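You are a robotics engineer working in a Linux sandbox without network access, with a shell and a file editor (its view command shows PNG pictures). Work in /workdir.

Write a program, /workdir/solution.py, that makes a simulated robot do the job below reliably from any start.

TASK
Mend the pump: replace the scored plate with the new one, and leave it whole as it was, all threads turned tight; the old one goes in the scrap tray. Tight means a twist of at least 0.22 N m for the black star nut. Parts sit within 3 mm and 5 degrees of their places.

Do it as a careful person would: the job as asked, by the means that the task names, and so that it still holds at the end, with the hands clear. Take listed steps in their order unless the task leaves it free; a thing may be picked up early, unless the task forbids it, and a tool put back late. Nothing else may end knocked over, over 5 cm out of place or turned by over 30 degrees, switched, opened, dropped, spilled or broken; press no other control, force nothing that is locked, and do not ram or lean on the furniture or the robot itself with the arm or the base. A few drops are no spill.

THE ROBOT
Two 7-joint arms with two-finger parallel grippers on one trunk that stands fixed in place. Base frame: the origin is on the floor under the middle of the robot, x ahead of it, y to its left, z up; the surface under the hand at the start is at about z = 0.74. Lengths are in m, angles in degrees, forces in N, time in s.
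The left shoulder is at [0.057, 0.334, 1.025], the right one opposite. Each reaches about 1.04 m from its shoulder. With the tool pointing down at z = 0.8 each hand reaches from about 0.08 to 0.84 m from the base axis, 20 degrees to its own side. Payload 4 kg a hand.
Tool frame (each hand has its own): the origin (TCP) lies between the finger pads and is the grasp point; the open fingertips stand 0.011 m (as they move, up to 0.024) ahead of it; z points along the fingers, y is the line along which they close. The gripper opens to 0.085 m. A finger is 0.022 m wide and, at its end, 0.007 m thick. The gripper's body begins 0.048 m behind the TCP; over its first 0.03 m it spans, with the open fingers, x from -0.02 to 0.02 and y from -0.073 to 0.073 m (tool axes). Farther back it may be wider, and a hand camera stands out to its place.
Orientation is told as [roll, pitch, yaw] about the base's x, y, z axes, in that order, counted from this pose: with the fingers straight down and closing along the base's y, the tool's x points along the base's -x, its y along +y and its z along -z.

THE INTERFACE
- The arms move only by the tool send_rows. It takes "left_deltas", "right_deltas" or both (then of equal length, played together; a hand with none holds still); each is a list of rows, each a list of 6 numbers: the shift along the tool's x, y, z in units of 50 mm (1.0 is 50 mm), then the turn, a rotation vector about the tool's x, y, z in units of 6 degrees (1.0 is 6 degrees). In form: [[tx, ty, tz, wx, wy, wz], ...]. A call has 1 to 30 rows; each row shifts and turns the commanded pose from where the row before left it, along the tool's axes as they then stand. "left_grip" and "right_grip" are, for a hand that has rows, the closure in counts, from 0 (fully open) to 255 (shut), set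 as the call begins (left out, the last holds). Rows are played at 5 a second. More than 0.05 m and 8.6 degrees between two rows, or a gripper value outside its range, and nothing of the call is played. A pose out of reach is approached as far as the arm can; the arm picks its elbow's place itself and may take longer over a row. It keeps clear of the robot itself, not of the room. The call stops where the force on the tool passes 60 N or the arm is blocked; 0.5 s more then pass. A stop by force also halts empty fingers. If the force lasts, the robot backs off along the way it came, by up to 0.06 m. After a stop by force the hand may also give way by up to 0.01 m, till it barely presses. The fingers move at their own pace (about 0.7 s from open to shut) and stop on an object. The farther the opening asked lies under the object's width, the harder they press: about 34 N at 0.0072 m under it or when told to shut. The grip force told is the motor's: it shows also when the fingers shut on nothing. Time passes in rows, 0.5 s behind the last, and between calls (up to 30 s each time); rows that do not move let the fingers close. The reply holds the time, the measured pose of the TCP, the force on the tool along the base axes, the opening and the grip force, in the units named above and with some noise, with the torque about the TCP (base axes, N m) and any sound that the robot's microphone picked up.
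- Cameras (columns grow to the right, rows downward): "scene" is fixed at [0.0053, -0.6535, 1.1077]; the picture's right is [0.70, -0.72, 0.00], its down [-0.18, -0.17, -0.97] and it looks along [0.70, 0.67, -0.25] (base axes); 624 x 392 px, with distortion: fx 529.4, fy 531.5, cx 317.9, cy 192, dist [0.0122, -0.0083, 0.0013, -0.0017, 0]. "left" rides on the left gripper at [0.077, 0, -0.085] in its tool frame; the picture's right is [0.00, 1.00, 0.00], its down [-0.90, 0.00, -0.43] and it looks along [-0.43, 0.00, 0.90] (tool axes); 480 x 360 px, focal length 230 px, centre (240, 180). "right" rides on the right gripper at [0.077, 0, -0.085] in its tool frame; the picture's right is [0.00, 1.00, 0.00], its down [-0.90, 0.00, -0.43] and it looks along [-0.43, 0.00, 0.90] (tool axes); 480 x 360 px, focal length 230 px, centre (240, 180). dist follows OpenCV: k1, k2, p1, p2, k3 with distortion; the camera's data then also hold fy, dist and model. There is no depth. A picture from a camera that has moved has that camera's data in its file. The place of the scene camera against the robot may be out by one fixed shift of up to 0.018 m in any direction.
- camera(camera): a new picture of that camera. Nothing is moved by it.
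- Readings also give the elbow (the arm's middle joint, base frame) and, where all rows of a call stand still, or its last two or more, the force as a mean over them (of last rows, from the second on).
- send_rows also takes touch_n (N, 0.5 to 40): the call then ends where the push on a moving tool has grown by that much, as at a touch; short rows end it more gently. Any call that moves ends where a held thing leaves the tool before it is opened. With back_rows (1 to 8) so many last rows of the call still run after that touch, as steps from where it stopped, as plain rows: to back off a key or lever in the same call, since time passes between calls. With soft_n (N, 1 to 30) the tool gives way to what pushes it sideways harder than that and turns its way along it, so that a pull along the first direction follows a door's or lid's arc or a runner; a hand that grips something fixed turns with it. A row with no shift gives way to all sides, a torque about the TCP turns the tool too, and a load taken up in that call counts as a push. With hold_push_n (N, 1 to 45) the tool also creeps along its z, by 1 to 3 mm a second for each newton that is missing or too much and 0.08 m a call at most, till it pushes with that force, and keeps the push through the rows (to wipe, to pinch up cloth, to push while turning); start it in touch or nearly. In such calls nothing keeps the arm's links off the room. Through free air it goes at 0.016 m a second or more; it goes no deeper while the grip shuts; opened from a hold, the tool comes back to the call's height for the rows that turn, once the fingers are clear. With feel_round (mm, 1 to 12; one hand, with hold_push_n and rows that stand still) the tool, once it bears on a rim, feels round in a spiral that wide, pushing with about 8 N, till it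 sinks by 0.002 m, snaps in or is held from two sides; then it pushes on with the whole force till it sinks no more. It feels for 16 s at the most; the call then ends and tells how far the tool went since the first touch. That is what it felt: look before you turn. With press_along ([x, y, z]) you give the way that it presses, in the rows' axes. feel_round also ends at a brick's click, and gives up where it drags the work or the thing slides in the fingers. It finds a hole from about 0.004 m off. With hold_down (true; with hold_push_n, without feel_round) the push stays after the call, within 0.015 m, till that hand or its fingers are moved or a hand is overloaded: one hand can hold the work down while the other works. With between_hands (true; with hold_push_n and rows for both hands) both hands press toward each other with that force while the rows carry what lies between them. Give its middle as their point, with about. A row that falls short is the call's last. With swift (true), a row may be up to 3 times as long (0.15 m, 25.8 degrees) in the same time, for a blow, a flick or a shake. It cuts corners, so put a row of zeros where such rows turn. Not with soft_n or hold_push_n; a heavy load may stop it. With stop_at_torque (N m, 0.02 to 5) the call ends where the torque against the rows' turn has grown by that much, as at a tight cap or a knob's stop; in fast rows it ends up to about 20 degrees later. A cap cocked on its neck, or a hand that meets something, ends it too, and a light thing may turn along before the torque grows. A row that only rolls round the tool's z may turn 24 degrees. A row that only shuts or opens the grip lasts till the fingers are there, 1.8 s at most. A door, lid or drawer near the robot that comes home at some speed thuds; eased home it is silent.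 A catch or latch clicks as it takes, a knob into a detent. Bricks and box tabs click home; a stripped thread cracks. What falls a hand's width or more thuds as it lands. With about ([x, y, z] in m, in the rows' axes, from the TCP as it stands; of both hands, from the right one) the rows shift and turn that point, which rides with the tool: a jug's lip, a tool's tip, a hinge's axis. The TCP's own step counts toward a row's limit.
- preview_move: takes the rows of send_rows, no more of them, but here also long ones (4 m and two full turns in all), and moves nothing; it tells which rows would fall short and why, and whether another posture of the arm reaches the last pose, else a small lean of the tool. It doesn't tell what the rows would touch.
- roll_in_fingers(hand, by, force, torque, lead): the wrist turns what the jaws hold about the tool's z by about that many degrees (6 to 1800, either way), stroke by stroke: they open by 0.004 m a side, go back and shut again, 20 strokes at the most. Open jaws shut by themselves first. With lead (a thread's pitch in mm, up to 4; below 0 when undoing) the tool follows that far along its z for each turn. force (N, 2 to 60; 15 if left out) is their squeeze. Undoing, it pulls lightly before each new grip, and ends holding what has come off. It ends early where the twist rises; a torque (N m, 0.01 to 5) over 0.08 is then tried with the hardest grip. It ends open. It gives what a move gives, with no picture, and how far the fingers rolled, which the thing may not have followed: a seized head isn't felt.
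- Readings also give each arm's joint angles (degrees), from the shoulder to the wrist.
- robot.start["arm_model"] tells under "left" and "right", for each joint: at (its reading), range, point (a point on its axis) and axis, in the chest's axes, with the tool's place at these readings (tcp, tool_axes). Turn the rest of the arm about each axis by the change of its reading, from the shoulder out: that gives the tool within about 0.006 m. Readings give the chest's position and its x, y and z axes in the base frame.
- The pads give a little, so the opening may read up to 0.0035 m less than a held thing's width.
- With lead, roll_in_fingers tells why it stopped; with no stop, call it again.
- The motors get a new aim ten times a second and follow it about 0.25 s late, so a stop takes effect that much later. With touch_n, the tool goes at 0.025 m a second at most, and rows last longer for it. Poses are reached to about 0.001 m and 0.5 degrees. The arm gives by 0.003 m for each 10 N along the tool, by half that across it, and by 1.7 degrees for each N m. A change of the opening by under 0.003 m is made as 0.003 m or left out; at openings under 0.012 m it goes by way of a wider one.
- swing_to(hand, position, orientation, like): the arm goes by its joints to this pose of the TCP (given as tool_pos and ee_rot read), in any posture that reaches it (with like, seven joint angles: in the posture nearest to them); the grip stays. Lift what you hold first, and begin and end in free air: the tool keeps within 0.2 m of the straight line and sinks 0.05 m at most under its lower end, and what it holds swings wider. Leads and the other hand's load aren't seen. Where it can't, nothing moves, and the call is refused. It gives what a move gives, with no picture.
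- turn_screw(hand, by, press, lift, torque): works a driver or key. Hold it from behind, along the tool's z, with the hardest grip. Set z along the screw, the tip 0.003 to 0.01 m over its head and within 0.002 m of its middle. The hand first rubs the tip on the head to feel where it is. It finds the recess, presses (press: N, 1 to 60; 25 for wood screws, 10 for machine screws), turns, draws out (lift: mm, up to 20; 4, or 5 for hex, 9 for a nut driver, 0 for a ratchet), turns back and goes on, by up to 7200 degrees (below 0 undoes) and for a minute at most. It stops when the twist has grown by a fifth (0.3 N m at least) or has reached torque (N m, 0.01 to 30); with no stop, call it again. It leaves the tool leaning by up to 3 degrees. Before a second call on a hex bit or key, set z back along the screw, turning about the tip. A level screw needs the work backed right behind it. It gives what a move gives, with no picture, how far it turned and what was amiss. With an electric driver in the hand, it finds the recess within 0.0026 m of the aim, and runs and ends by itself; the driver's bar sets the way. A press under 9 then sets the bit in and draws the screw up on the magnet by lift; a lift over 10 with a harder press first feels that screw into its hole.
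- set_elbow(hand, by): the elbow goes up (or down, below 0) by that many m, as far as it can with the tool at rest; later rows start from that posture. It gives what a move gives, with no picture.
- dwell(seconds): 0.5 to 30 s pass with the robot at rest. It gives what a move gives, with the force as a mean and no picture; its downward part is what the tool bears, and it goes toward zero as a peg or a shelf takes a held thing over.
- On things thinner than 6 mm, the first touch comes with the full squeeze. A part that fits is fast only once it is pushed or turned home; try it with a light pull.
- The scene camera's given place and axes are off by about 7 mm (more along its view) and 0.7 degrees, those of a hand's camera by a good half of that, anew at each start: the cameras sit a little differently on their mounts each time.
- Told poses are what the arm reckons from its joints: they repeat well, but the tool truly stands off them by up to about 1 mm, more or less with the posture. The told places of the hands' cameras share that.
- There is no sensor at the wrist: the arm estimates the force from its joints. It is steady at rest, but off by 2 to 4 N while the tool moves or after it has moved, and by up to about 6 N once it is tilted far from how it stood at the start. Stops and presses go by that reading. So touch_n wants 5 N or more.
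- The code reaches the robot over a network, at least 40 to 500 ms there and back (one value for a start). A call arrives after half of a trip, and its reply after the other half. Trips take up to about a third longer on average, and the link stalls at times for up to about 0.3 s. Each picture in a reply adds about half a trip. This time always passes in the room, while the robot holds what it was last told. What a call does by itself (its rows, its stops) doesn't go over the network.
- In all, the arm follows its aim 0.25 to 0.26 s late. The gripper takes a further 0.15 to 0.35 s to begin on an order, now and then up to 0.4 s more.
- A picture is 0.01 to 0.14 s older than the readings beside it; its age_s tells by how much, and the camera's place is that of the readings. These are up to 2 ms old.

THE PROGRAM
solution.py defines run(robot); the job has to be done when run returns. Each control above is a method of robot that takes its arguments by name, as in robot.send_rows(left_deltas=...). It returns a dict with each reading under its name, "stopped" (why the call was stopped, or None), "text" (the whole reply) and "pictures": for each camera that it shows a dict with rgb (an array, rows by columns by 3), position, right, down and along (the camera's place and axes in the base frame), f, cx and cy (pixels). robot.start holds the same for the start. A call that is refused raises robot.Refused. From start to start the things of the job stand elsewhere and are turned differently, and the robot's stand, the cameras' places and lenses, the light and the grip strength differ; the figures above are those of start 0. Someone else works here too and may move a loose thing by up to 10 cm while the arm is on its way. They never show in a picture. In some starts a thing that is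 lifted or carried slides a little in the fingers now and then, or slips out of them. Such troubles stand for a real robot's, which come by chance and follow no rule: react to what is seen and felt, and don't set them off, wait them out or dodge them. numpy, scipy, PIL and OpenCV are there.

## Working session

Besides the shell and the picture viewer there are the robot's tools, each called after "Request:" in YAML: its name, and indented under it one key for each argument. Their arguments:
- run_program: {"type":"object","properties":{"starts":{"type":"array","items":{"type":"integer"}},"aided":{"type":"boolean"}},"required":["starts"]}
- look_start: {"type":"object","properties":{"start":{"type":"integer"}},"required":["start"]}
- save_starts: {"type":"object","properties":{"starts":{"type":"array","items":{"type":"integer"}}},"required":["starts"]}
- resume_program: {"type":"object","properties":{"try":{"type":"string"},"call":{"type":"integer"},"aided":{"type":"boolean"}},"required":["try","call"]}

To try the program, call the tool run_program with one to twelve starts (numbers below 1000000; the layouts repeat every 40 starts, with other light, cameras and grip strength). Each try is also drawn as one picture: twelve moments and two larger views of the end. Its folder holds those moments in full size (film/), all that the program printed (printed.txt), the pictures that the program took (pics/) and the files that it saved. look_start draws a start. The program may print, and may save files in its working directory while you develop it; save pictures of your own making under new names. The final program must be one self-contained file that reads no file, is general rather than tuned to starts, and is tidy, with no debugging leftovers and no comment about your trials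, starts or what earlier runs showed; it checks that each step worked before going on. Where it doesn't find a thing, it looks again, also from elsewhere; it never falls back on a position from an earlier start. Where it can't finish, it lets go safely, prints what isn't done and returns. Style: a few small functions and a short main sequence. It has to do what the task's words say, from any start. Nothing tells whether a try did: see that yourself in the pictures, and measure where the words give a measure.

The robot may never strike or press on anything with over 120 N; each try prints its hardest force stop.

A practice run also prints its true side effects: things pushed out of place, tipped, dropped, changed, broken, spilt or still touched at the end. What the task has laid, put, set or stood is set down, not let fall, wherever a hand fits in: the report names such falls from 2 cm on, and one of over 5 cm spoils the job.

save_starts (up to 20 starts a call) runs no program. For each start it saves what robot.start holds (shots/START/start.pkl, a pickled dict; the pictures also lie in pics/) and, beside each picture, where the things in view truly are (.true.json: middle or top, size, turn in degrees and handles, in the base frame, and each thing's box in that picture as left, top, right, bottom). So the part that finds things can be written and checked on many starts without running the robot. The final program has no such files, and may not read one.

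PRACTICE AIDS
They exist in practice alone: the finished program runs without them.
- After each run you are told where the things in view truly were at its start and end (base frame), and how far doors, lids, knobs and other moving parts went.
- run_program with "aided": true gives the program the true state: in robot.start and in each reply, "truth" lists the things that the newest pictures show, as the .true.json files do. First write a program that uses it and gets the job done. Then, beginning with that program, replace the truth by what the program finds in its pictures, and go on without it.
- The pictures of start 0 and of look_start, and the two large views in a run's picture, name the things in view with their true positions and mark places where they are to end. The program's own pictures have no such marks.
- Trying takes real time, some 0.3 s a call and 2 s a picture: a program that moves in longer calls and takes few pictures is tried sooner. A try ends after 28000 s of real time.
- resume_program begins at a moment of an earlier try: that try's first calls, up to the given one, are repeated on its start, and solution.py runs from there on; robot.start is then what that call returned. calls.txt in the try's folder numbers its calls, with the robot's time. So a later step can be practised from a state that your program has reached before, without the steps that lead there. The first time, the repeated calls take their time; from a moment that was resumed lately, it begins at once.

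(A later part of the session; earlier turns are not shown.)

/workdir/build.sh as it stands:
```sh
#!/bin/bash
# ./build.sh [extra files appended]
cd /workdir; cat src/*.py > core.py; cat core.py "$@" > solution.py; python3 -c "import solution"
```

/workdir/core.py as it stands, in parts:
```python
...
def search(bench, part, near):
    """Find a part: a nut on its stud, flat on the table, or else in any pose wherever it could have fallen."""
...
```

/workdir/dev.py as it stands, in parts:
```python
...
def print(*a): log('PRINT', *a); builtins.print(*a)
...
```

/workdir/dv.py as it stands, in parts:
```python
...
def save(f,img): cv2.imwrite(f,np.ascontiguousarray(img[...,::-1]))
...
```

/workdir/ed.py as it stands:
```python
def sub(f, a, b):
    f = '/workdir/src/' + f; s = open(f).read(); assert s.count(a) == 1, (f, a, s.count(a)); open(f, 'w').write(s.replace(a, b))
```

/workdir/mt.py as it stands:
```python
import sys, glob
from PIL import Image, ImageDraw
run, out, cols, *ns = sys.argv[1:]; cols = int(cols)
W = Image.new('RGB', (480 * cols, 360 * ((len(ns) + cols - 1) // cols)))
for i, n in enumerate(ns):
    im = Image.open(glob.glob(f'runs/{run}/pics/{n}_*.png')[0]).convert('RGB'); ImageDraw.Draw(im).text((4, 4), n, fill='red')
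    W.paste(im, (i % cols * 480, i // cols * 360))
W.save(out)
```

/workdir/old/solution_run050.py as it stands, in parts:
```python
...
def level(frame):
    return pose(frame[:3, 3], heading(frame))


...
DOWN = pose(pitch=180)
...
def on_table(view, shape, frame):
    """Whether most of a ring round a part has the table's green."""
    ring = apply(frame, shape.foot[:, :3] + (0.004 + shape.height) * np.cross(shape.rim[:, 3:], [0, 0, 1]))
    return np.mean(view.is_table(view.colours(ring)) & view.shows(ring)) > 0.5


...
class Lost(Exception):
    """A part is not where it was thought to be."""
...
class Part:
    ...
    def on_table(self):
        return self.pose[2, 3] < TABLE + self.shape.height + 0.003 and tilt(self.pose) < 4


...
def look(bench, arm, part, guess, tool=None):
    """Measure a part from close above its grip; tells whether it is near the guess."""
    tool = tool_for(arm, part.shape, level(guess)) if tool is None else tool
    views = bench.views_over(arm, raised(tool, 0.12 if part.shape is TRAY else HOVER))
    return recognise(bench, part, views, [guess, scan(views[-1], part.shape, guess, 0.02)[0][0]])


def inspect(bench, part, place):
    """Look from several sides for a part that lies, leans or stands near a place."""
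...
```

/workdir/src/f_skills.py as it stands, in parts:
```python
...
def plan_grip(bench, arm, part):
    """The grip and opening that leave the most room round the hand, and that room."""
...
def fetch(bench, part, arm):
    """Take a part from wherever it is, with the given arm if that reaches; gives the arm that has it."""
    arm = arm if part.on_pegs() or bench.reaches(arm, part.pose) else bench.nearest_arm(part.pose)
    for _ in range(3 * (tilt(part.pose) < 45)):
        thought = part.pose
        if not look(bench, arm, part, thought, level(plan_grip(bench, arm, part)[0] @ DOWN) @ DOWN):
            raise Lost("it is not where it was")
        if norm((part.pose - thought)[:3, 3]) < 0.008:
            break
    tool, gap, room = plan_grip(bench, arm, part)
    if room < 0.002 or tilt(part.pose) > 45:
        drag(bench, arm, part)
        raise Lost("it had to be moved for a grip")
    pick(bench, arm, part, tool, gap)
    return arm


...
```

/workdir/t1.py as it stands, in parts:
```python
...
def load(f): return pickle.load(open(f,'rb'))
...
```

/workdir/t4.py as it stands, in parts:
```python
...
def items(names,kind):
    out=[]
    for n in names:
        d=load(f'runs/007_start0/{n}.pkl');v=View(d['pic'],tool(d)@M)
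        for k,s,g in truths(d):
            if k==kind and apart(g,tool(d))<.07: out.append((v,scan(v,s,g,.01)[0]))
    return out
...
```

View /workdir/runs/052_start5012/film.png

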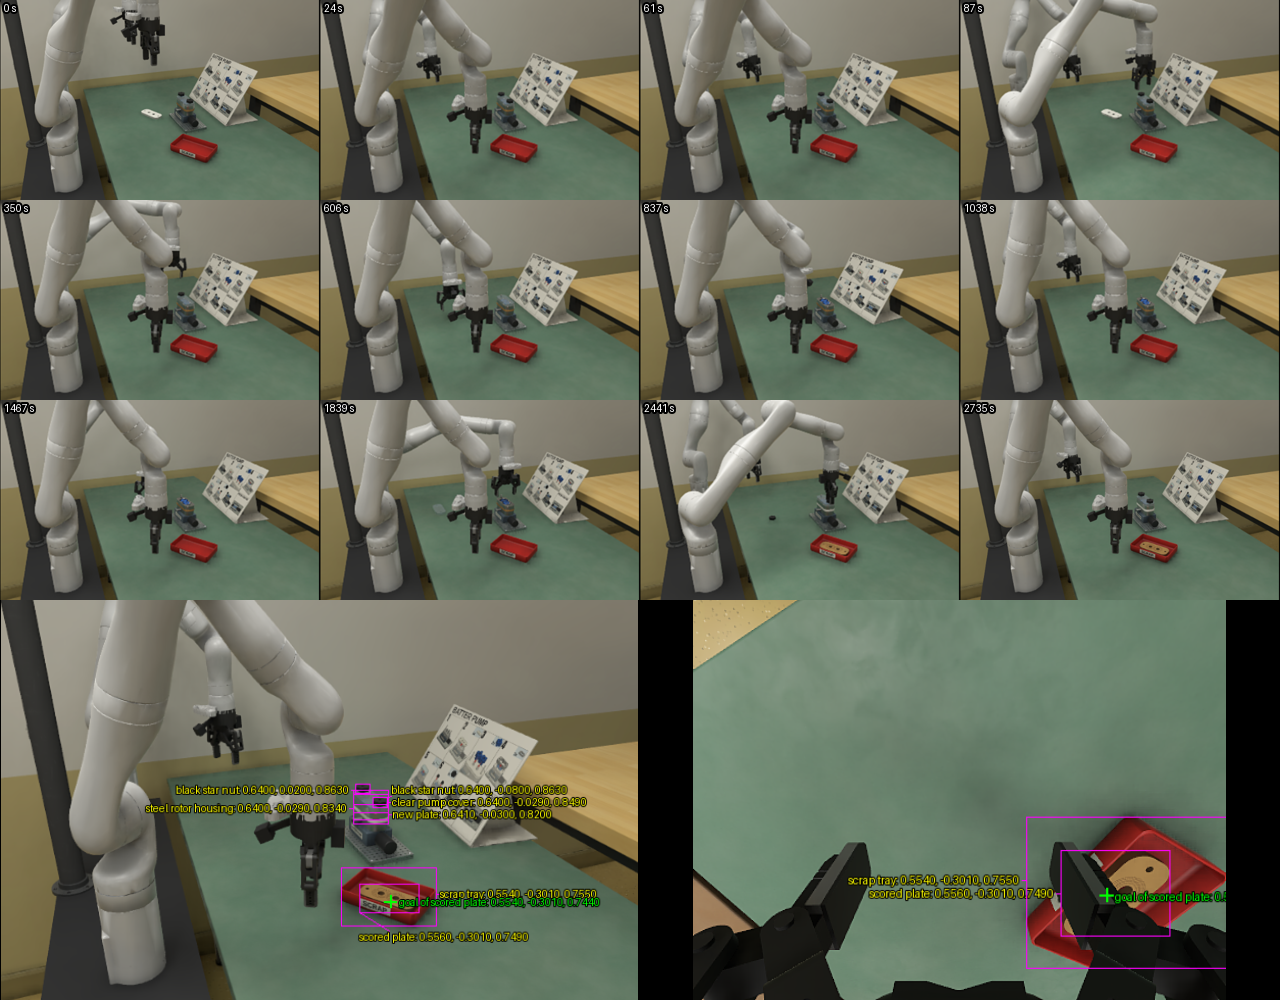

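```bash
cd /workdir && ls runs/052_start5012/pics | grep png | sed -n '20,60p' | tr '\n' ' '
```

```text
079_right.png 082_right.png 1013_left.png 1016_left.png 101_right.png 1021_right.png 1024_right.png 1028_right.png 1031_right.png 110_left.png 113_left.png 133_left.png 141_left.png 144_left.png 158_left.png 163_left.png 168_right.png 171_right.png 176_left.png 181_left.png 185_left.png 189_left.png 194_right.png 201_right.png 205_right.png 209_right.png 213_right.png 217_right.png 223_left.png 226_left.png 231_left.png 234_left.png 238_left.png 242_left.png 246_left.png 249_left.png 254_left.png 258_left.png 262_left.png 267_left.png 271_left.png 
```

```bash
cd /workdir && python3 mt.py 052_start5012 v/m1.png 3 158 163 168 171 223 226 231 234 238 242 246 249
```

```text
(no output)
```

View /workdir/v/m1.png

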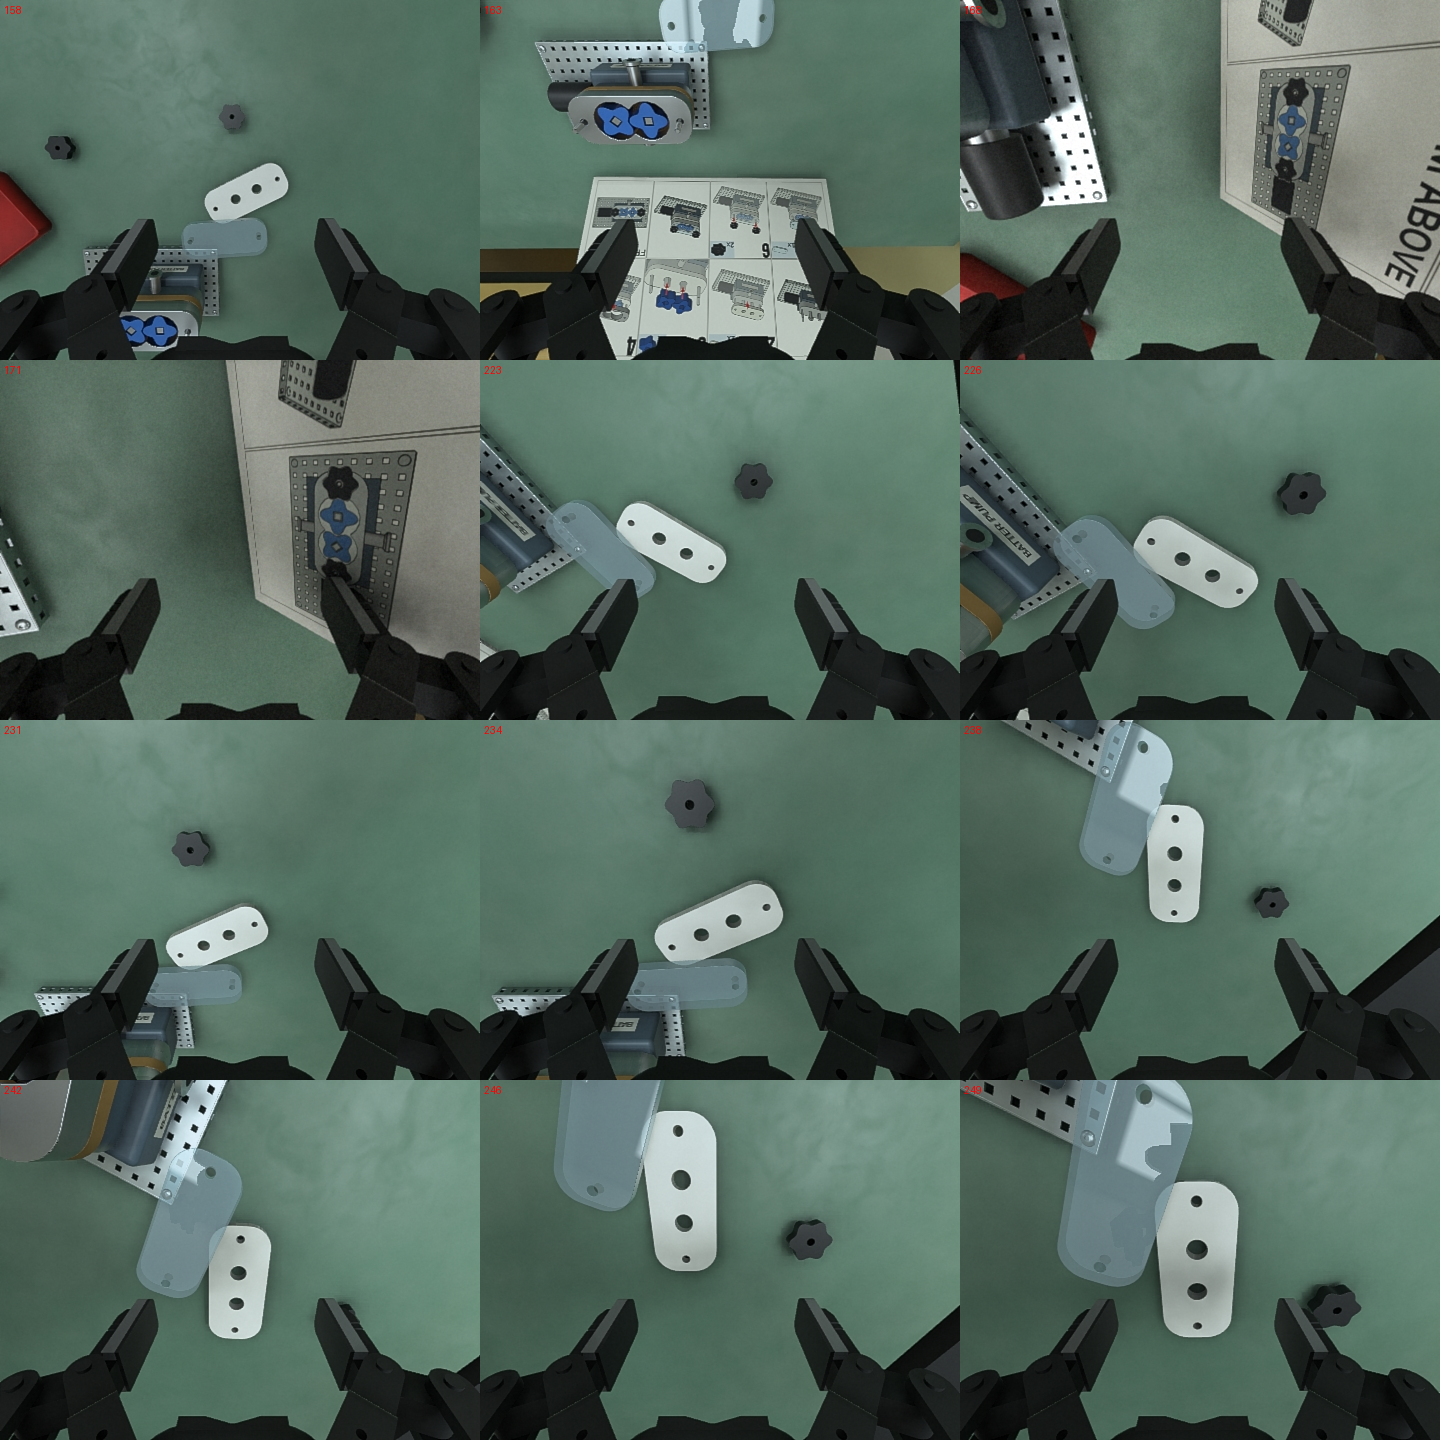

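```bash
cd /workdir && python3 - <<'E'
from ed import sub
sub('f_skills.py', '''        if not look(bench, arm, part, thought, level(plan_grip(bench, arm, part)[0] @ DOWN) @ DOWN):
            raise Lost("it is not where it was")
''', '''        seen = look(bench, arm, part, thought, level(plan_grip(bench, arm, part)[0] @ DOWN) @ DOWN)
        if not seen and (part.on_table() or not inspect(bench, part, thought)):
            raise Lost("it is not where it was")
''')
E
./build.sh dev.py; awk '$1>=228 && $1<=400' runs/052_start5019/calls.txt | awk '{printf "%s@%s%s ", $1, $2, ($4=="camera"?"C":"")}'; echo; ls runs/052_start5019/pics | grep png | sort -n | tr '\n' ' ' | sed 's/.png//g'
```

```text
228@799.5C 229@802.3 230@804.5 231@806.2 232@810.2 233@811.7 234@812.8 235@813.1C 236@816.2 237@818.3 238@822.3 239@823.4 240@823.6C 241@825.5 242@826.7 243@826.9C 244@828.2 245@831.2 246@832.4 247@832.6C 248@834.5 249@835.7 250@835.9C 251@837.4 252@841.0 253@842.1 254@842.3C 255@844.2 256@845.4 257@845.6C 258@847.8 259@849.2 260@851.1 261@852.6 262@854.7 263@855.6 264@857.2 265@860.4 266@861.5 267@861.8C 268@865.5 269@866.7 270@868.5 271@869.8 272@872.0 273@873.1 274@873.4C 275@875.3 276@876.4 277@876.6C 278@878.0 279@879.7 280@880.9 281@881.1C 282@883.0 283@884.1 284@884.4C 285@886.6 286@890.6 287@893.9 288@895.1 289@895.3C 290@897.4 291@898.5 292@898.7C 293@900.6 294@902.0 295@903.8 296@905.5 297@907.6 298@908.5 299@910.0 300@912.1 301@913.8 302@915.3 303@917.7 304@919.4 305@920.6 306@920.8C 307@923.9 308@926.4 309@927.6 310@927.8C 311@929.7 312@930.8 313@931.1C 314@932.7 315@934.5 316@935.6 317@935.8C 318@937.7 319@938.9 320@939.1C 321@941.0 322@942.4 323@944.3 324@945.9 325@947.9 326@948.9 327@950.4 328@953.5 329@954.7 330@955.0C 331@956.8 332@958.1 333@959.5 334@961.4 335@972.9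 336@974.3 337@976.0 338@977.6 339@979.3 340@980.4 341@980.7C 342@982.5 343@983.7 344@983.9C 345@985.3 346@989.5 347@990.7 348@990.9C 349@992.8 350@993.9 351@994.2C 352@996.0 353@997.3 354@999.2 355@1001.0 356@1003.0 357@1004.0 358@1005.5 359@1009.4 360@1010.6 361@1010.8C 362@1012.5 363@1013.8 364@1015.2 365@1017.3 366@1018.6 367@1020.2 368@1021.7 369@1023.5 370@1024.6 371@1024.8C 372@1026.7 373@1027.8 374@1028.1C 375@1029.2 376@1033.4 377@1034.6 378@1034.8C 379@1036.8 380@1038.0 381@1038.2C 382@1040.1 383@1041.4 384@1043.3 385@1044.9 386@1046.9 387@1047.9 388@1049.4 389@1054.0 390@1055.1 391@1055.4C 392@1057.1 393@1058.5 394@1059.8 395@1062.0 396@1063.3 397@1064.8 398@1066.6 399@1068.3 400@1069.4 
000_left 000_right 000_scene 005_left 008_left 012_left 017_right 021_right 024_right 029_left 035_left 039_left 044_left 049_left 053_left 060_right 065_right 068_right 075_left 078_left 100_left 108_left 111_left 129_left 137_left 140_left 150_left 157_left 161_left 171_left 179_left 182_left 186_left 189_left 199_left 207_left 210_left 220_left 229_right 232_right 242_right 247_right 253_right 258_right 265_right 270_right 273_right 277_right 281_right 285_right 288_right 298_right 305_right 308_right 313_right 316_right 321_left 324_left 338_left 343_left 346_left 350_left 353_left 363_left 375_left 378_left 382_left 385_left 395_left 405_left 409_left 413_left 416_left 426_left 436_left 439_left 443_left 447_left 457_left 467_left 470_left 474_left 477_left 488_left 498_left 501_left 505_left 508_left 518_left 541_left 544_left 548_left 551_left 561_left 583_left 586_left 591_right 594_right 598_right 601_right 
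```

Request:
run_program:
  starts: [5012,5019,5015]
  aided: true

```text
start 5012: the program ran to its end; ended at 1643 s after 546 calls; force stops 0; side effects: none; picture: runs/053_start5012/film.png
truly, at the start (base frame, m): new plate middle [0.499, 0.09, 0.745], turned 116.0 degrees; blue rotor middle [0.64, -0.013, 0.834], turned -90.0 degrees; blue rotor middle [0.64, -0.047, 0.834], turned -45.0 degrees; steel rotor housing middle [0.64, -0.03, 0.834], turned -90.0 degrees; clear pump cover middle [0.64, -0.03, 0.849], turned -90.0 degrees; black star nut middle [0.64, 0.02, 0.863], turned -90.0 degrees; black star nut middle [0.64, -0.08, 0.863], turned -90.0 degrees; scored plate middle [0.64, -0.03, 0.82], turned -90.0 degrees; pump scrap top [0.554, -0.301, 0.744], turned -54.0 degrees; scrap tray middle [0.554, -0.301, 0.755], turned -54.0 degrees
truly, at the end (base frame, m): new plate middle [0.64, -0.029, 0.82], turned 90.0 degrees; blue rotor middle [0.64, -0.012, 0.834], turned -90.0 degrees; blue rotor middle [0.64, -0.046, 0.834], turned -45.0 degrees; steel rotor housing middle [0.64, -0.029, 0.834], turned -90.0 degrees; clear pump cover middle [0.639, -0.029, 0.849], turned -90.0 degrees; black star nut middle [0.64, 0.02, 0.863], turned 41.0 degrees; black star nut middle [0.64, -0.08, 0.863], turned -142.0 degrees; scored plate middle [0.556, -0.301, 0.749], turned -55.0 degrees; pump scrap top [0.554, -0.301, 0.744], turned -54.0 degrees; scrap tray middle [0.554, -0.301, 0.755], turned -54.0 degrees
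Looking for the clear cover again: it slipped out of the fingers.
The pump is mended.

start 5019: the program ran to its end; ended at 1969 s after 688 calls; force stops 0; side effects: none; picture: runs/053_start5019/film.png
truly, at the start (base frame, m): new plate middle [0.64, 0.292, 0.745], turned -146.0 degrees; blue rotor middle [0.64, 0.037, 0.834], turned -90.0 degrees; blue rotor middle [0.64, 0.003, 0.834], turned -45.0 degrees; steel rotor housing middle [0.64, 0.02, 0.834], turned -90.0 degrees; clear pump cover middle [0.64, 0.02, 0.849], turned -90.0 degrees; black star nut middle [0.64, 0.07, 0.863], turned -90.0 degrees; black star nut middle [0.64, -0.03, 0.863], turned -90.0 degrees; scored plate middle [0.64, 0.02, 0.82], turned -90.0 degrees; pump scrap top [0.642, -0.259, 0.744], turned -119.0 degrees; scrap tray middle [0.642, -0.259, 0.755], turned -119.0 degrees
truly, at the end (base frame, m): new plate middle [0.641, 0.02, 0.82], turned -90.0 degrees; blue rotor middle [0.64, 0.037, 0.834], turned -90.0 degrees; blue rotor middle [0.64, 0.003, 0.834], turned -45.0 degrees; steel rotor housing middle [0.641, 0.02, 0.834], turned -90.0 degrees; clear pump cover middle [0.641, 0.02, 0.849], turned -90.0 degrees; black star nut middle [0.64, 0.07, 0.863], turned 47.0 degrees; black star nut middle [0.64, -0.03, 0.863], turned 47.0 degrees; scored plate middle [0.644, -0.304, 0.749], turned -116.0 degrees; pump scrap top [0.642, -0.305, 0.744], turned -116.0 degrees; scrap tray middle [0.642, -0.305, 0.755], turned -116.0 degrees
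Looking for the scored plate again: it slipped out of the fingers.
Looking for the new plate again: it slipped out of the fingers.
Looking for the new plate again: it slipped out of the fingers.
Looking for the new plate again: it slipped out of the fingers.
The pump is mended.

start 5015: the program ran to its end; ended at 1617 s after 566 calls; force stops 0; side effects: none; picture: runs/053_start5015/film.png
truly, at the start (base frame, m): new plate middle [0.768, 0.236, 0.745], turned -66.0 degrees; blue rotor middle [0.69, 0.087, 0.834], turned -90.0 degrees; blue rotor middle [0.69, 0.053, 0.834], turned -45.0 degrees; steel rotor housing middle [0.69, 0.07, 0.834], turned -90.0 degrees; clear pump cover middle [0.69, 0.07, 0.849], turned -90.0 degrees; black star nut middle [0.69, 0.12, 0.863], turned -90.0 degrees; black star nut middle [0.69, 0.02, 0.863], turned -90.0 degrees; scored plate middle [0.69, 0.07, 0.82], turned -90.0 degrees; pump scrap top [0.643, -0.21, 0.744], turned -101.0 degrees; scrap tray middle [0.643, -0.21, 0.755], turned -101.0 degrees
truly, at the end (base frame, m): new plate middle [0.69, 0.07, 0.82], turned -90.0 degrees; blue rotor middle [0.69, 0.087, 0.834], turned -90.0 degrees; blue rotor middle [0.69, 0.054, 0.834], turned -45.0 degrees; steel rotor housing middle [0.69, 0.071, 0.834], turned -90.0 degrees; clear pump cover middle [0.69, 0.071, 0.849], turned -90.0 degrees; black star nut middle [0.69, 0.12, 0.863], turned 38.0 degrees; black star nut middle [0.69, 0.02, 0.863], turned 45.0 degrees; scored plate middle [0.643, -0.212, 0.749], turned -101.0 degrees; pump scrap top [0.643, -0.21, 0.744], turned -101.0 degrees; scrap tray middle [0.643, -0.21, 0.755], turned -101.0 degrees
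Looking for the scored plate again: it slipped out of the fingers.
Looking for the scored plate again: it had to be moved for a grip.
The pump is mended.
```

```bash
cd /workdir && grep -an "tray\|scored\|!!" runs/053_start5019/log.txt | sed -e 's/\[ */[/g; s/  */ /g' | cut -c1-170 | head -30; cat > solution.py <<'E'
def run(robot):
    s = robot.start
    print({k: v for k, v in s.items() if 'stop' in k or 'hardest' in k or k == 'clock'})
E
```

```text
10:[64 c43] search scrap tray
11:[86 c55] > look right scrap tray True v9 [642.9 -259.1 768.4] y60.8 t0.0 inv0 sure [2.27, 2.38, 2.34, 2.34, 2.29, 2.4, 2.31, 2.31] err[0.9 -0.1 -1.6]
77:[737 c196] handle scored plate right lay_in_tray
78:[750 c204] > look right scored plate True v31 [639.3 20.8 826.6] y-90.0 t0.0 inv0 sure [1.46, 1.66, 1.61, 1.62, 1.45, 1.66, 1.62, 1.6] err[-0.7 0.8 1.6]
82:[767 c213] !! travel Lost('it slipped out of the fingers')
83:[767 c213] PRINT Looking for the scored plate again: it slipped out of the fingers.
84:[769 c214] search scored plate
85:[786 c225] > look right scored plate True v34 [681.4 -166.2 751.4] y8.0 t0.0 inv0 sure [2.0, 2.0, 2.0, 2.0, 1.99, 2.0, 2.0, 2.0] err[0.4 0.8 1.4]
88:[800 c233] > look right scrap tray True v36 [653. -283.3 767.5] y64.0 t3.9 inv0 sure [0.0, 0.0, 0.0, 0.0, 1.1, 1.69, 1.45, 1.43] err[11. 21.7 -2.5]
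89:[811 c240] > look right scored plate True v38 [681.3 -166.1 751.4] y8.1 t0.0 inv0 sure [1.98, 2.0, 1.98, 1.98, 1.98, 2.0, 1.98, 1.98] err[0.3 0.9 1.4]
90:[818 c247] > look right scored plate True v40 [681.4 -166.4 751.1] y8.0 t0.0 inv0 sure [2.0, 2.0, 2.0, 2.0, 2.0, 2.0, 2.0, 2.0] err[0.4 0.6 1.1]
97:[850 c267] > look right scrap tray True v43 [643.5 -302.5 768.4] y64.1 t0.0 inv0 sure [1.39, 1.74, 1.53, 1.47, 1.61, 2.06, 1.96, 1.89] err[1.5 2.5 -1.6]
98:[860 c274] > look right scored plate True v45 [430.6 -178.9 750.4] y-90.1 t0.0 inv0 sure [2.0, 2.0, 1.98, 1.98, 2.0, 2.0, 1.98, 1.98] err[-0.4 0.1 0.4]
104:[891 c294] > look right scrap tray True v48 [639.3 -305.2 768.9] y64.1 t0.6 inv0 sure [1.97, 2.47, 2.36, 2.36, 2.11, 2.42, 2.44, 2.44] err[-2.7 -0.2 -1.1]
105:[899 c301] > look right scored plate True v50 [643.3 -302.6 755.2] y-115.7 t0.0 inv0 sure [2.0, 2.0, 2.0, 2.0, 2.0, 2.0, 2.0, 2.0] err[-0.7 1.4 1.2]
111:[928 c318] !! travel Lost('it slipped out of the fingers')
119:[969 c345] !! pick Lost('it slipped out of the fingers')
128:[1011 c373] !! travel Lost('it slipped out of the fingers')
228:[1955 c679] > look right scrap tray True v115 [642.4 -304.9 768.7] y64.1 t0.0 inv0 sure [2.0, 2.43, 2.42, 2.42, 2.27, 2.47, 2.39, 2.37] err[0.4 0.1 -1.3]
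229:[1963 c686] > look right scored plate True v117 [643.3 -303. 754.8] y-115.7 t0.0 inv0 sure [2.0, 2.0, 2.0, 2.0, 2.0, 2.0, 2.0, 2.0] err[-0.7 1. 0.8]
```

Request:
resume_program:
  try: "052_start5019"
  call: 236

```text
start 5019: the program ran to its end; ended at 816 s after 0 calls; force stops 1, the hardest at 60 N; side effects: none; picture: runs/054_start5019/film.png
truly, at the start (base frame, m): new plate middle [0.64, 0.292, 0.745], turned -146.0 degrees; blue rotor middle [0.64, 0.037, 0.834], turned -90.0 degrees; blue rotor middle [0.64, 0.003, 0.834], turned -45.0 degrees; steel rotor housing middle [0.64, 0.02, 0.834], turned -90.0 degrees; clear pump cover middle [0.64, 0.02, 0.849], turned -90.0 degrees; black star nut middle [0.64, 0.07, 0.863], turned -90.0 degrees; black star nut middle [0.64, -0.03, 0.863], turned -90.0 degrees; scored plate middle [0.64, 0.02, 0.82], turned -90.0 degrees; pump scrap top [0.642, -0.259, 0.744], turned -119.0 degrees; scrap tray middle [0.642, -0.259, 0.755], turned -119.0 degrees
truly, at the end (base frame, m): new plate middle [0.64, 0.292, 0.745], turned -146.0 degrees; blue rotor middle [0.35, 0.14, 0.749], turned -45.0 degrees; blue rotor middle [0.55, 0.36, 0.749], turned -46.0 degrees; steel rotor housing middle [0.431, 0.301, 0.749], turned -90.0 degrees; clear pump cover middle [0.43, 0.021, 0.746], turned -90.0 degrees; black star nut middle [0.529, 0.161, 0.748], turned 121.0 degrees; black star nut middle [0.429, 0.161, 0.748], turned 121.0 degrees; scored plate middle [0.395, -0.227, 0.745], turned -91.0 degrees; pump scrap top [0.641, -0.259, 0.744], turned -120.0 degrees; scrap tray middle [0.641, -0.259, 0.755], turned -120.0 degrees
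{'stopped': None, 'clock': 816.2, 'stops so far': '1, the hardest at 60 N'}
```

```bash
cd /workdir && awk '$1>=40 && $1<=236' runs/052_start5019/calls.txt | awk '{printf "%s@%s%s ", $1, $2, ($4=="camera"?"C":($4=="send_rows"?"":$4))}'; ls runs/054_start5019; cat runs/054_start5019/calls.txt | tail -3
```

```text
40@61.0C 41@62.9 42@64.0 43@64.2C 44@68.5 45@72.3 46@73.2 47@74.4 48@74.6C 49@76.7 50@81.7 51@82.8 52@83.1C 53@85.0 54@86.1 55@86.3C 56@87.6 57@91.7 58@96.7 59@97.9 60@98.1C 61@100.0 62@101.2 63@101.5C 64@103.3 65@104.6 66@106.6 67@108.1 68@172.2roll_in_fingers 69@247.6roll_in_fingers 70@319.2roll_in_fingers 71@320.2 72@326.9 73@333.2 74@334.4 75@336.1set_elbow 76@338.4 77@342.0set_elbow 78@346.1 79@347.3 80@347.5C 81@350.3 82@351.7 83@353.2 84@355.0 85@358.1 86@359.3 87@359.6C 88@361.4 89@362.6 90@362.8C 91@364.4 92@365.8 93@367.7 94@369.2 95@433.4roll_in_fingers 96@506.8roll_in_fingers 97@577.4roll_in_fingers 98@578.3 99@585.2 100@590.3 101@591.5 102@593.3set_elbow 103@598.1 104@599.3 105@599.5C 106@602.2 107@603.5 108@605.1 109@606.6 110@609.4 111@610.5 112@610.8C 113@612.6 114@613.8 115@614.0C 116@615.8 117@617.2 118@619.0 119@620.5 120@622.4 121@624.1 122@625.2 123@628.8 124@630.0 125@630.2C 126@633.2 127@634.4 128@635.9 129@637.2 130@640.2 131@641.3 132@641.5C 133@643.5 134@644.6 135@644.9C 136@646.8 137@648.2 138@649.9 139@651.7 140@653.7 141@656.2 142@657.3 143@661.9 144@663.0 145@663.3C 146@666.1 147@667.5 148@669.0 149@670.4 150@674.3 151@675.5 152@675.7C 153@677.6 154@678.7 155@679.0C 156@680.1 157@681.7 158@682.9 159@683.1C 160@685.0 161@686.1 162@686.3C 163@688.1 164@689.5 165@691.5 166@693.1 167@694.6 168@696.4 169@697.5 170@702.3 171@703.5 172@703.7C 173@706.5 174@707.8 175@709.6 176@711.3 177@715.3 178@716.4 179@716.6C 180@718.5 181@719.7 182@719.9C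 183@721.9 184@723.2 185@725.0 186@726.5 187@727.9 188@729.5 189@730.7 190@734.9 191@736.0 192@736.2C 193@739.1 194@740.5 195@742.2 196@743.2 197@746.6 198@751.7 199@752.9 200@753.1C 201@755.0 202@756.2 203@756.4C 204@758.2 205@759.5 206@761.3 207@763.0 208@765.1 209@768.0 210@769.1 211@772.7 212@773.9 213@774.1C 214@776.8 215@778.9 216@782.6 217@783.8 218@784.0C 219@786.4 220@788.0 221@790.3 222@791.5 223@791.7C 224@794.1 225@795.7 226@798.0 227@799.2 228@799.5C 229@802.3 230@804.5 231@806.2 232@810.2 233@811.7 234@812.8 235@813.1C 236@816.2 calls.txt
film
film.png
printed.txt
solution.py
234 812.8 s send_rows
235 813.1 s camera
236 816.2 s send_rows
```

Request:
resume_program:
  try: "052_start5019"
  call: 196

```text
start 5019: the program ran to its end; ended at 743 s after 0 calls; force stops 0; side effects: none; picture: runs/055_start5019/film.png
truly, at the start (base frame, m): new plate middle [0.64, 0.292, 0.745], turned -146.0 degrees; blue rotor middle [0.64, 0.037, 0.834], turned -90.0 degrees; blue rotor middle [0.64, 0.003, 0.834], turned -45.0 degrees; steel rotor housing middle [0.64, 0.02, 0.834], turned -90.0 degrees; clear pump cover middle [0.64, 0.02, 0.849], turned -90.0 degrees; black star nut middle [0.64, 0.07, 0.863], turned -90.0 degrees; black star nut middle [0.64, -0.03, 0.863], turned -90.0 degrees; scored plate middle [0.64, 0.02, 0.82], turned -90.0 degrees; pump scrap top [0.642, -0.259, 0.744], turned -119.0 degrees; scrap tray middle [0.642, -0.259, 0.755], turned -119.0 degrees
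truly, at the end (base frame, m): new plate middle [0.64, 0.292, 0.745], turned -146.0 degrees; blue rotor middle [0.35, 0.14, 0.749], turned -45.0 degrees; blue rotor middle [0.55, 0.36, 0.749], turned -46.0 degrees; steel rotor housing middle [0.431, 0.301, 0.749], turned -90.0 degrees; clear pump cover middle [0.43, 0.021, 0.746], turned -90.0 degrees; black star nut middle [0.529, 0.161, 0.748], turned 121.0 degrees; black star nut middle [0.429, 0.161, 0.748], turned 121.0 degrees; scored plate middle [0.64, 0.02, 0.82], turned -90.0 degrees; pump scrap top [0.642, -0.259, 0.744], turned -119.0 degrees; scrap tray middle [0.642, -0.259, 0.755], turned -119.0 degrees
{'stopped': None, 'clock': 743.2}
```

```bash
cd /workdir && python3 mt.py 052_start5019 v/m1.png 3 232 242 247 253 258 265; for n in 242 247 253 258 265; do python3 -c "
import json;d=json.load(open('runs/052_start5019/pics/${n}_right.json'));print($n,{k:v for k,v in d.items() if k in ('position','along','time_s')})"; done
```

```text
242 {'position': [0.679, -0.1903, 0.9107], 'along': [-0.206, -0.3778, -0.9027]}
247 {'position': [0.4319, -0.103, 0.8819], 'along': [-0.0002, -0.4273, -0.9042]}
253 {'position': [0.3517, -0.0823, 0.8803], 'along': [-0.0012, -0.4279, -0.9038]}
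258 {'position': [0.3714, -0.1628, 0.8815], 'along': [0.0031, -0.424, -0.9057]}
265 {'position': [0.4185, -0.3602, 1.0696], 'along': [0.1838, 0.0002, -0.983]}
```

View /workdir/v/m1.png

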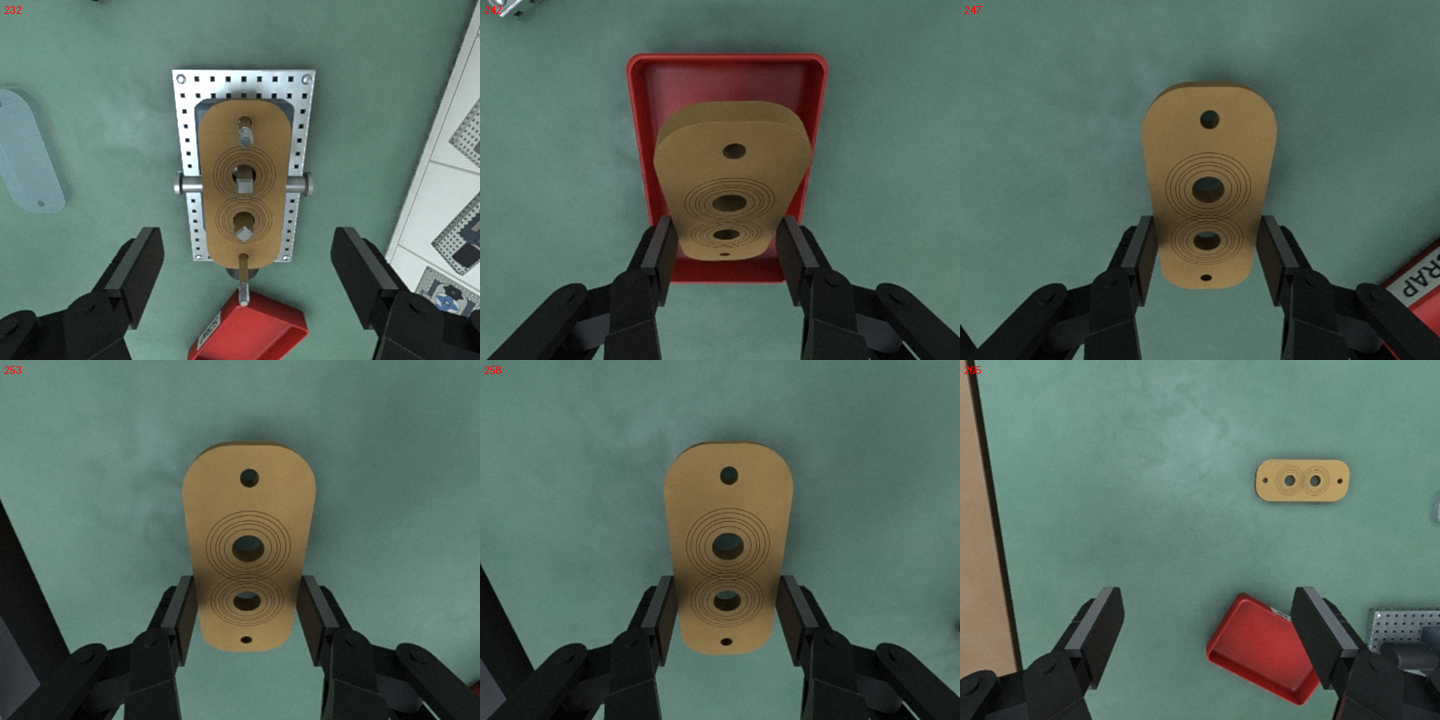

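```bash
cd /workdir && cat > solution.py <<'E'
def run(robot):
    s = robot.start
    print({k: v for k, v in s.items() if 'stop' in k or 'hardest' in k or k == 'clock' or k.startswith('right_') and 'joint' not in k})
    robot.camera(camera='right'); robot.camera(camera='scene')
E
```

```text
(no output)
```

Request:
resume_program:
  try: "052_start5019"
  call: 209

```text
start 5019: the program ran to its end; ended at 769 s after 2 calls; force stops 0; side effects: pump worn is still touched; picture: runs/056_start5019/film.png
truly, at the start (base frame, m): new plate middle [0.64, 0.292, 0.745], turned -146.0 degrees; blue rotor middle [0.64, 0.037, 0.834], turned -90.0 degrees; blue rotor middle [0.64, 0.003, 0.834], turned -45.0 degrees; steel rotor housing middle [0.64, 0.02, 0.834], turned -90.0 degrees; clear pump cover middle [0.64, 0.02, 0.849], turned -90.0 degrees; black star nut middle [0.64, 0.07, 0.863], turned -90.0 degrees; black star nut middle [0.64, -0.03, 0.863], turned -90.0 degrees; scored plate middle [0.64, 0.02, 0.82], turned -90.0 degrees; pump scrap top [0.642, -0.259, 0.744], turned -119.0 degrees; scrap tray middle [0.642, -0.259, 0.755], turned -119.0 degrees
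truly, at the end (base frame, m): new plate middle [0.64, 0.292, 0.745], turned -146.0 degrees; blue rotor middle [0.35, 0.14, 0.749], turned -45.0 degrees; blue rotor middle [0.55, 0.36, 0.749], turned -46.0 degrees; steel rotor housing middle [0.431, 0.301, 0.749], turned -90.0 degrees; clear pump cover middle [0.43, 0.021, 0.746], turned -90.0 degrees; black star nut middle [0.529, 0.161, 0.748], turned 121.0 degrees; black star nut middle [0.429, 0.161, 0.748], turned 121.0 degrees; scored plate middle [0.64, 0.02, 0.87], turned -90.0 degrees; pump scrap top [0.642, -0.259, 0.744], turned -119.0 degrees; batter pump leaflet middle [0.909, 0.02, 0.873], turned -90.0 degrees; scrap tray middle [0.642, -0.259, 0.755], turned -119.0 degrees
{'stopped': None, 'clock': 768.0, 'right_tool_pos': [0.6388, 0.0212, 0.8898], 'right_ee_rot': [0.0, 0.3, -89.8], 'right_wrist_force': [0.3, 0.9, -3.7], 'right_wrist_torque': [-0.18, -0.08, -0.13], 'right_finger_gap': 0.0539, 'right_gripper_force': 30.3, 'right_elbow': [0.3951, -0.1769, 1.2279]}
```

```bash
cd /workdir && ls runs/056_start5019/pics; python3 - <<'E'
from PIL import Image
import glob
fs=sorted(glob.glob('runs/056_start5019/pics/*.png'))
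a=[Image.open(f).convert('RGB') for f in fs if 'right' in f][-1]
b=[Image.open(f).convert('RGB') for f in fs if 'scene' in f][-1]
b=b.crop((280,110,480,260)).resize((800,600),Image.LANCZOS)
W=Image.new('RGB',(1280,600));W.paste(a,(0,0));W.paste(b,(480,0));W.save('v/m1.png')
E
```

```text
241_right.json
241_right.png
242_scene.json
242_scene.png
```

View /workdir/v/m1.png

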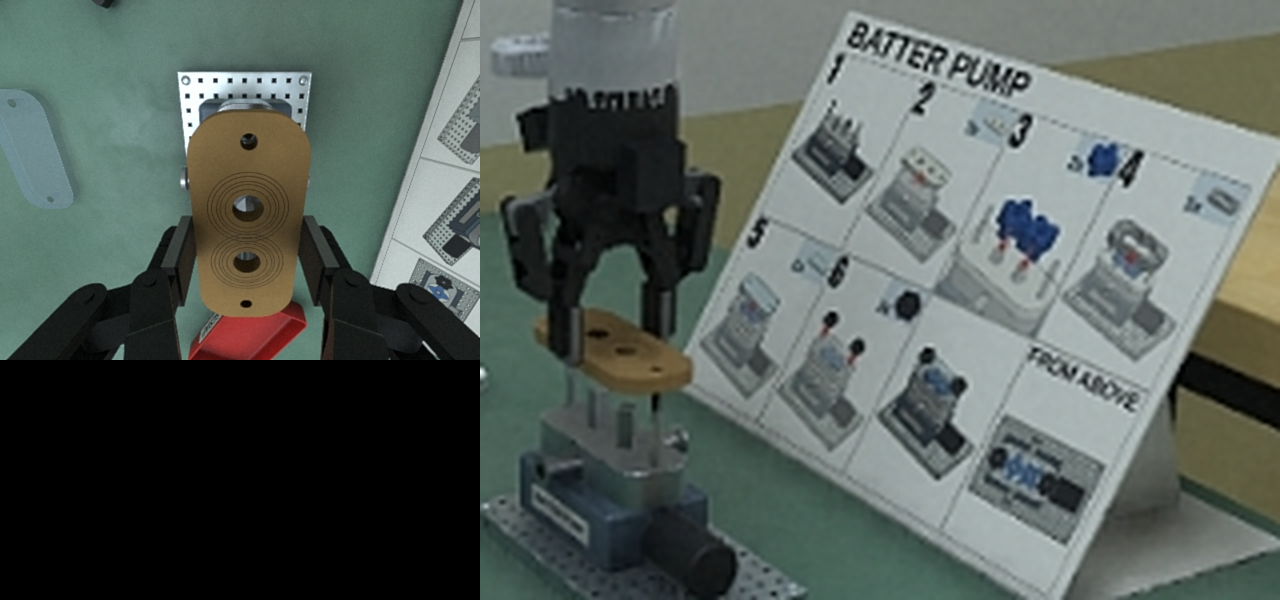

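Request:
resume_program:
  try: "052_start5019"
  call: 211

```text
start 5019: the program ran to its end; ended at 774 s after 2 calls; force stops 0; side effects: pump worn is still touched; picture: runs/057_start5019/film.png
truly, at the start (base frame, m): new plate middle [0.64, 0.292, 0.745], turned -146.0 degrees; blue rotor middle [0.64, 0.037, 0.834], turned -90.0 degrees; blue rotor middle [0.64, 0.003, 0.834], turned -45.0 degrees; steel rotor housing middle [0.64, 0.02, 0.834], turned -90.0 degrees; clear pump cover middle [0.64, 0.02, 0.849], turned -90.0 degrees; black star nut middle [0.64, 0.07, 0.863], turned -90.0 degrees; black star nut middle [0.64, -0.03, 0.863], turned -90.0 degrees; scored plate middle [0.64, 0.02, 0.82], turned -90.0 degrees; pump scrap top [0.642, -0.259, 0.744], turned -119.0 degrees; scrap tray middle [0.642, -0.259, 0.755], turned -119.0 degrees
truly, at the end (base frame, m): new plate middle [0.64, 0.292, 0.745], turned -146.0 degrees; blue rotor middle [0.35, 0.14, 0.749], turned -45.0 degrees; blue rotor middle [0.55, 0.36, 0.749], turned -46.0 degrees; steel rotor housing middle [0.431, 0.301, 0.749], turned -90.0 degrees; clear pump cover middle [0.43, 0.021, 0.746], turned -90.0 degrees; black star nut middle [0.529, 0.161, 0.748], turned 121.0 degrees; black star nut middle [0.429, 0.161, 0.748], turned 121.0 degrees; scored plate middle [0.648, -0.249, 0.808], turned -120.0 degrees; pump scrap top [0.642, -0.259, 0.744], turned -119.0 degrees; scrap tray middle [0.642, -0.259, 0.755], turned -119.0 degrees; batter pump leaflet middle [0.909, 0.02, 0.873], turned -90.0 degrees
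{'stopped': None, 'clock': 772.7, 'right_tool_pos': [0.642, -0.2574, 0.8278], 'right_ee_rot': [0.1, 0.0, -119.1], 'right_wrist_force': [0.3, 0.4, -4.4], 'right_wrist_torque': [0.0, 0.18, -0.05], 'right_finger_gap': 0.0539, 'right_gripper_force': 30.2, 'right_elbow': [0.3831, -0.3399, 1.2949]}
```

```bash
cd /workdir && cat > solution.py <<'E'
def run(robot):
    s = robot.start
    print({k: v for k, v in s.items() if 'stop' in k or 'hardest' in k or k == 'clock' or k.startswith('right_') and 'joint' not in k})
E
```

```text
(no output)
```

Request:
resume_program:
  try: "052_start5019"
  call: 224

```text
start 5019: the program ran to its end; ended at 794 s after 0 calls; force stops 0; side effects: pump worn is still touched; picture: runs/058_start5019/film.png
truly, at the start (base frame, m): new plate middle [0.64, 0.292, 0.745], turned -146.0 degrees; blue rotor middle [0.64, 0.037, 0.834], turned -90.0 degrees; blue rotor middle [0.64, 0.003, 0.834], turned -45.0 degrees; steel rotor housing middle [0.64, 0.02, 0.834], turned -90.0 degrees; clear pump cover middle [0.64, 0.02, 0.849], turned -90.0 degrees; black star nut middle [0.64, 0.07, 0.863], turned -90.0 degrees; black star nut middle [0.64, -0.03, 0.863], turned -90.0 degrees; scored plate middle [0.64, 0.02, 0.82], turned -90.0 degrees; pump scrap top [0.642, -0.259, 0.744], turned -119.0 degrees; scrap tray middle [0.642, -0.259, 0.755], turned -119.0 degrees
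truly, at the end (base frame, m): new plate middle [0.64, 0.292, 0.745], turned -146.0 degrees; blue rotor middle [0.35, 0.14, 0.749], turned -45.0 degrees; steel rotor housing middle [0.431, 0.301, 0.749], turned -90.0 degrees; black star nut middle [0.529, 0.161, 0.748], turned 121.0 degrees; scored plate middle [0.374, -0.153, 0.745], turned -89.0 degrees; pump scrap top [0.641, -0.259, 0.744], turned -120.0 degrees; scrap tray middle [0.641, -0.259, 0.755], turned -120.0 degrees
{'stopped': "stopped in row 7 (right hand): the force on the tool changed by as much as was asked; the commanded pose now lies on the row's line, as far along as the tool got", 'clock': 794.1, 'right_tool_pos': [0.3504, -0.1603, 0.7742], 'right_ee_rot': [0.3, 0.2, -90.3], 'right_wrist_force': [0.0, 1.5, 1.7], 'right_wrist_torque': [-0.05, 0.07, 0.0], 'right_finger_gap': 0.0, 'right_gripper_force': 23.0, 'right_elbow': [0.2851, -0.2629, 1.3739], 'stopped in row 7 (right hand)': "the force on the tool changed by as much as was asked; the commanded pose now lies on the row's line, as far along as the tool got"}
```

```bash
cd /workdir; python3 - <<'E'
import glob,re
n=0
for f in sorted(glob.glob('runs/0[2-5]*/log.txt')):
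    L=open(f,errors='ignore').read().split('\n')
    for i,l in enumerate(L):
        m=re.search(r'look_in_hand v(\d+) \[([\d.]+), ([\d.]+)\] gap ([\d.]+) \[(.*?)\] y(\S+) t(\S+)',l)
        if m:
            n+=1
            s=max(float(m[2]),float(m[3])); x,y,z=map(float,m[5].split()); t=float(m[7])
            nom=-9 if float(m[4])<40 else None
            nxt=next((k for k in L[i+1:i+4] if 'lower above' in k or '!!' in k),'')
            if s<1.3 or t>4 or abs(x)>6 and False:
                print(f.split('/')[1], m[0][13:], '|', re.sub(r' +',' ',nxt)[-75:-25])
print(n)
E
```

```text
023_start12 v46 [1.15, 1.09] gap 30.9 [ 0.3  0.1 -8.1] y-0.2 t0.1 | [874 c291] > lower above -2.0 off [-0. -0.5] 
023_start5 v65 [0.97, 0.76] gap 54.1 [ 0.2  0.2 -4.1] y-0.3 t0.1 | [1189 c344] > lower above 6.2 off [1.3 0.2] y
023_start6 v83 [1.51, 1.51] gap 54.3 [ -0.1  -0.1 -13.7] y-1.1 t8.1 | [1374 c443] > lower above 2.4 off [ 0.4 -0.3] 
023_start8 v107 [1.14, 1.02] gap 30.9 [-0.4 -0.3 -8.2] y-0.0 t0.4 | [1416 c568] > lower above -2.2 off [ 0.9 -0.
023_start9 v63 [1.86, 1.86] gap 54.0 [ -0.5  -0.  -13. ] y-0.0 t7.6 | [1064 c359] > lower above 35.7 off [ 0.4 -0.7] 
024_start18 v81 [0.34, 0.96] gap 35.2 [ 0.3  4.1 -9.1] y6.0 t26.6 | [1223 c404] > lower above 4.7 off [0.4 0.8
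024_start18 v153 [0.49, 0.94] gap 34.8 [ 0.   0.  -9.2] y0.0 t0.0 | [1897 c832] > lower above -0.9 off [-0. 0.8] y
024_start22 v79 [0.6, 0.48] gap 34.8 [ 0.   0.  -9.2] y0.0 t0.0 | [1113 c495] > lower above 11.9 off [-0.1 0.3]
024_start24 v33 [0.36, 1.12] gap 31.9 [ 0.3 -0.1 -9.4] y0.3 t0.1 | [736 c186] > lower above 5.6 off [0.1 0.3
024_start25 v116 [0.3, 0.61] gap 33.9 [ 0.   0.  -9.2] y0.0 t0.0 | [1688 c666] > lower above 2.7 off [-0.5 -0.1] 
024_start26 v34 [1.13, 1.19] gap 32.0 [-0.1 -0.6 -9.2] y-0.2 t0.2 | [835 c191] > lower above 5.5 off [ 0.1 -0.5] y
024_start26 v113 [0.45, 0.6] gap 34.7 [ 0.   0.  -9.2] y0.0 t0.0 | [1598 c647] > lower above 11.6 off [ 0.5 -0.1] y
024_start27 v71 [0.92, 0.83] gap 54.1 [ 0.1  0.1 -4.7] y-0.1 t0.4 | [1169 c379] > lower above 6.1 off [-0.2 0.3] 
024_start27 v139 [0.48, 0.48] gap 34.7 [ 0.   0.  -9.2] y0.0 t0.0 | [1770 c768] > lower above 1.6 off [0.7 0.1] ya
024_start27 v170 [0.61, 0.62] gap 34.7 [ 0.   0.  -9.2] y0.0 t0.0 | [2225 c940] > lower above 2.9 off [0.1 0.4] 
025_start12 v17 [0.46, 0.46] gap 33.2 [ 0.   0.  -9.2] y0.0 t0.0 | [414 c120] > lower above 4.9 off [ 0. -0.3] 
026_start31 v36 [0.52, 0.6] gap 33.5 [ 0.   0.  -9.2] y0.0 t0.0 | [585 c195] > lower above -1.4 off [0.3 0.2]
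031_start14 v31 [1.56, 1.58] gap 35.0 [ 0.4 -0.8 -9.6] y0.8 t6.9 | [781 c176] > lower above -0.4 off [ 0. -0.4] y
031_start16 v90 [1.06, 0.75] gap 54.0 [ 0.8  0.1 -4.8] y0.1 t0.1 | [1291 c523] > lower above 7.8 off [ 0.3 -0.7] 
031_start16 v91 [0.67, 0.49] gap 54.0 [ 0.8  0.1 -4.8] y0.1 t0.1 | [1367 c532] > lower above 9.0 off [-0.1 0.1] y
031_start21 v104 [0.39, 0.4] gap 54.0 [40.3  0.2 -3.2] y-0.0 t0.2 | [1370 c606] > lower above 1.9 off [0.7 0.3] y
041_start25 v36 [0.9, 0.89] gap 54.3 [-0.  -0.4 -9.9] y-0.2 t0.4 | [785 c208] > lower above 19.9 off [-0.5 0.4] y
041_start25 v54 [0.14, 0.28] gap 54.0 [  0.3   0.1 -11.9] y-0.1 t0.1 | [931 c306] > lower above 11.0 off [-0.4 0.2] y
1169
```

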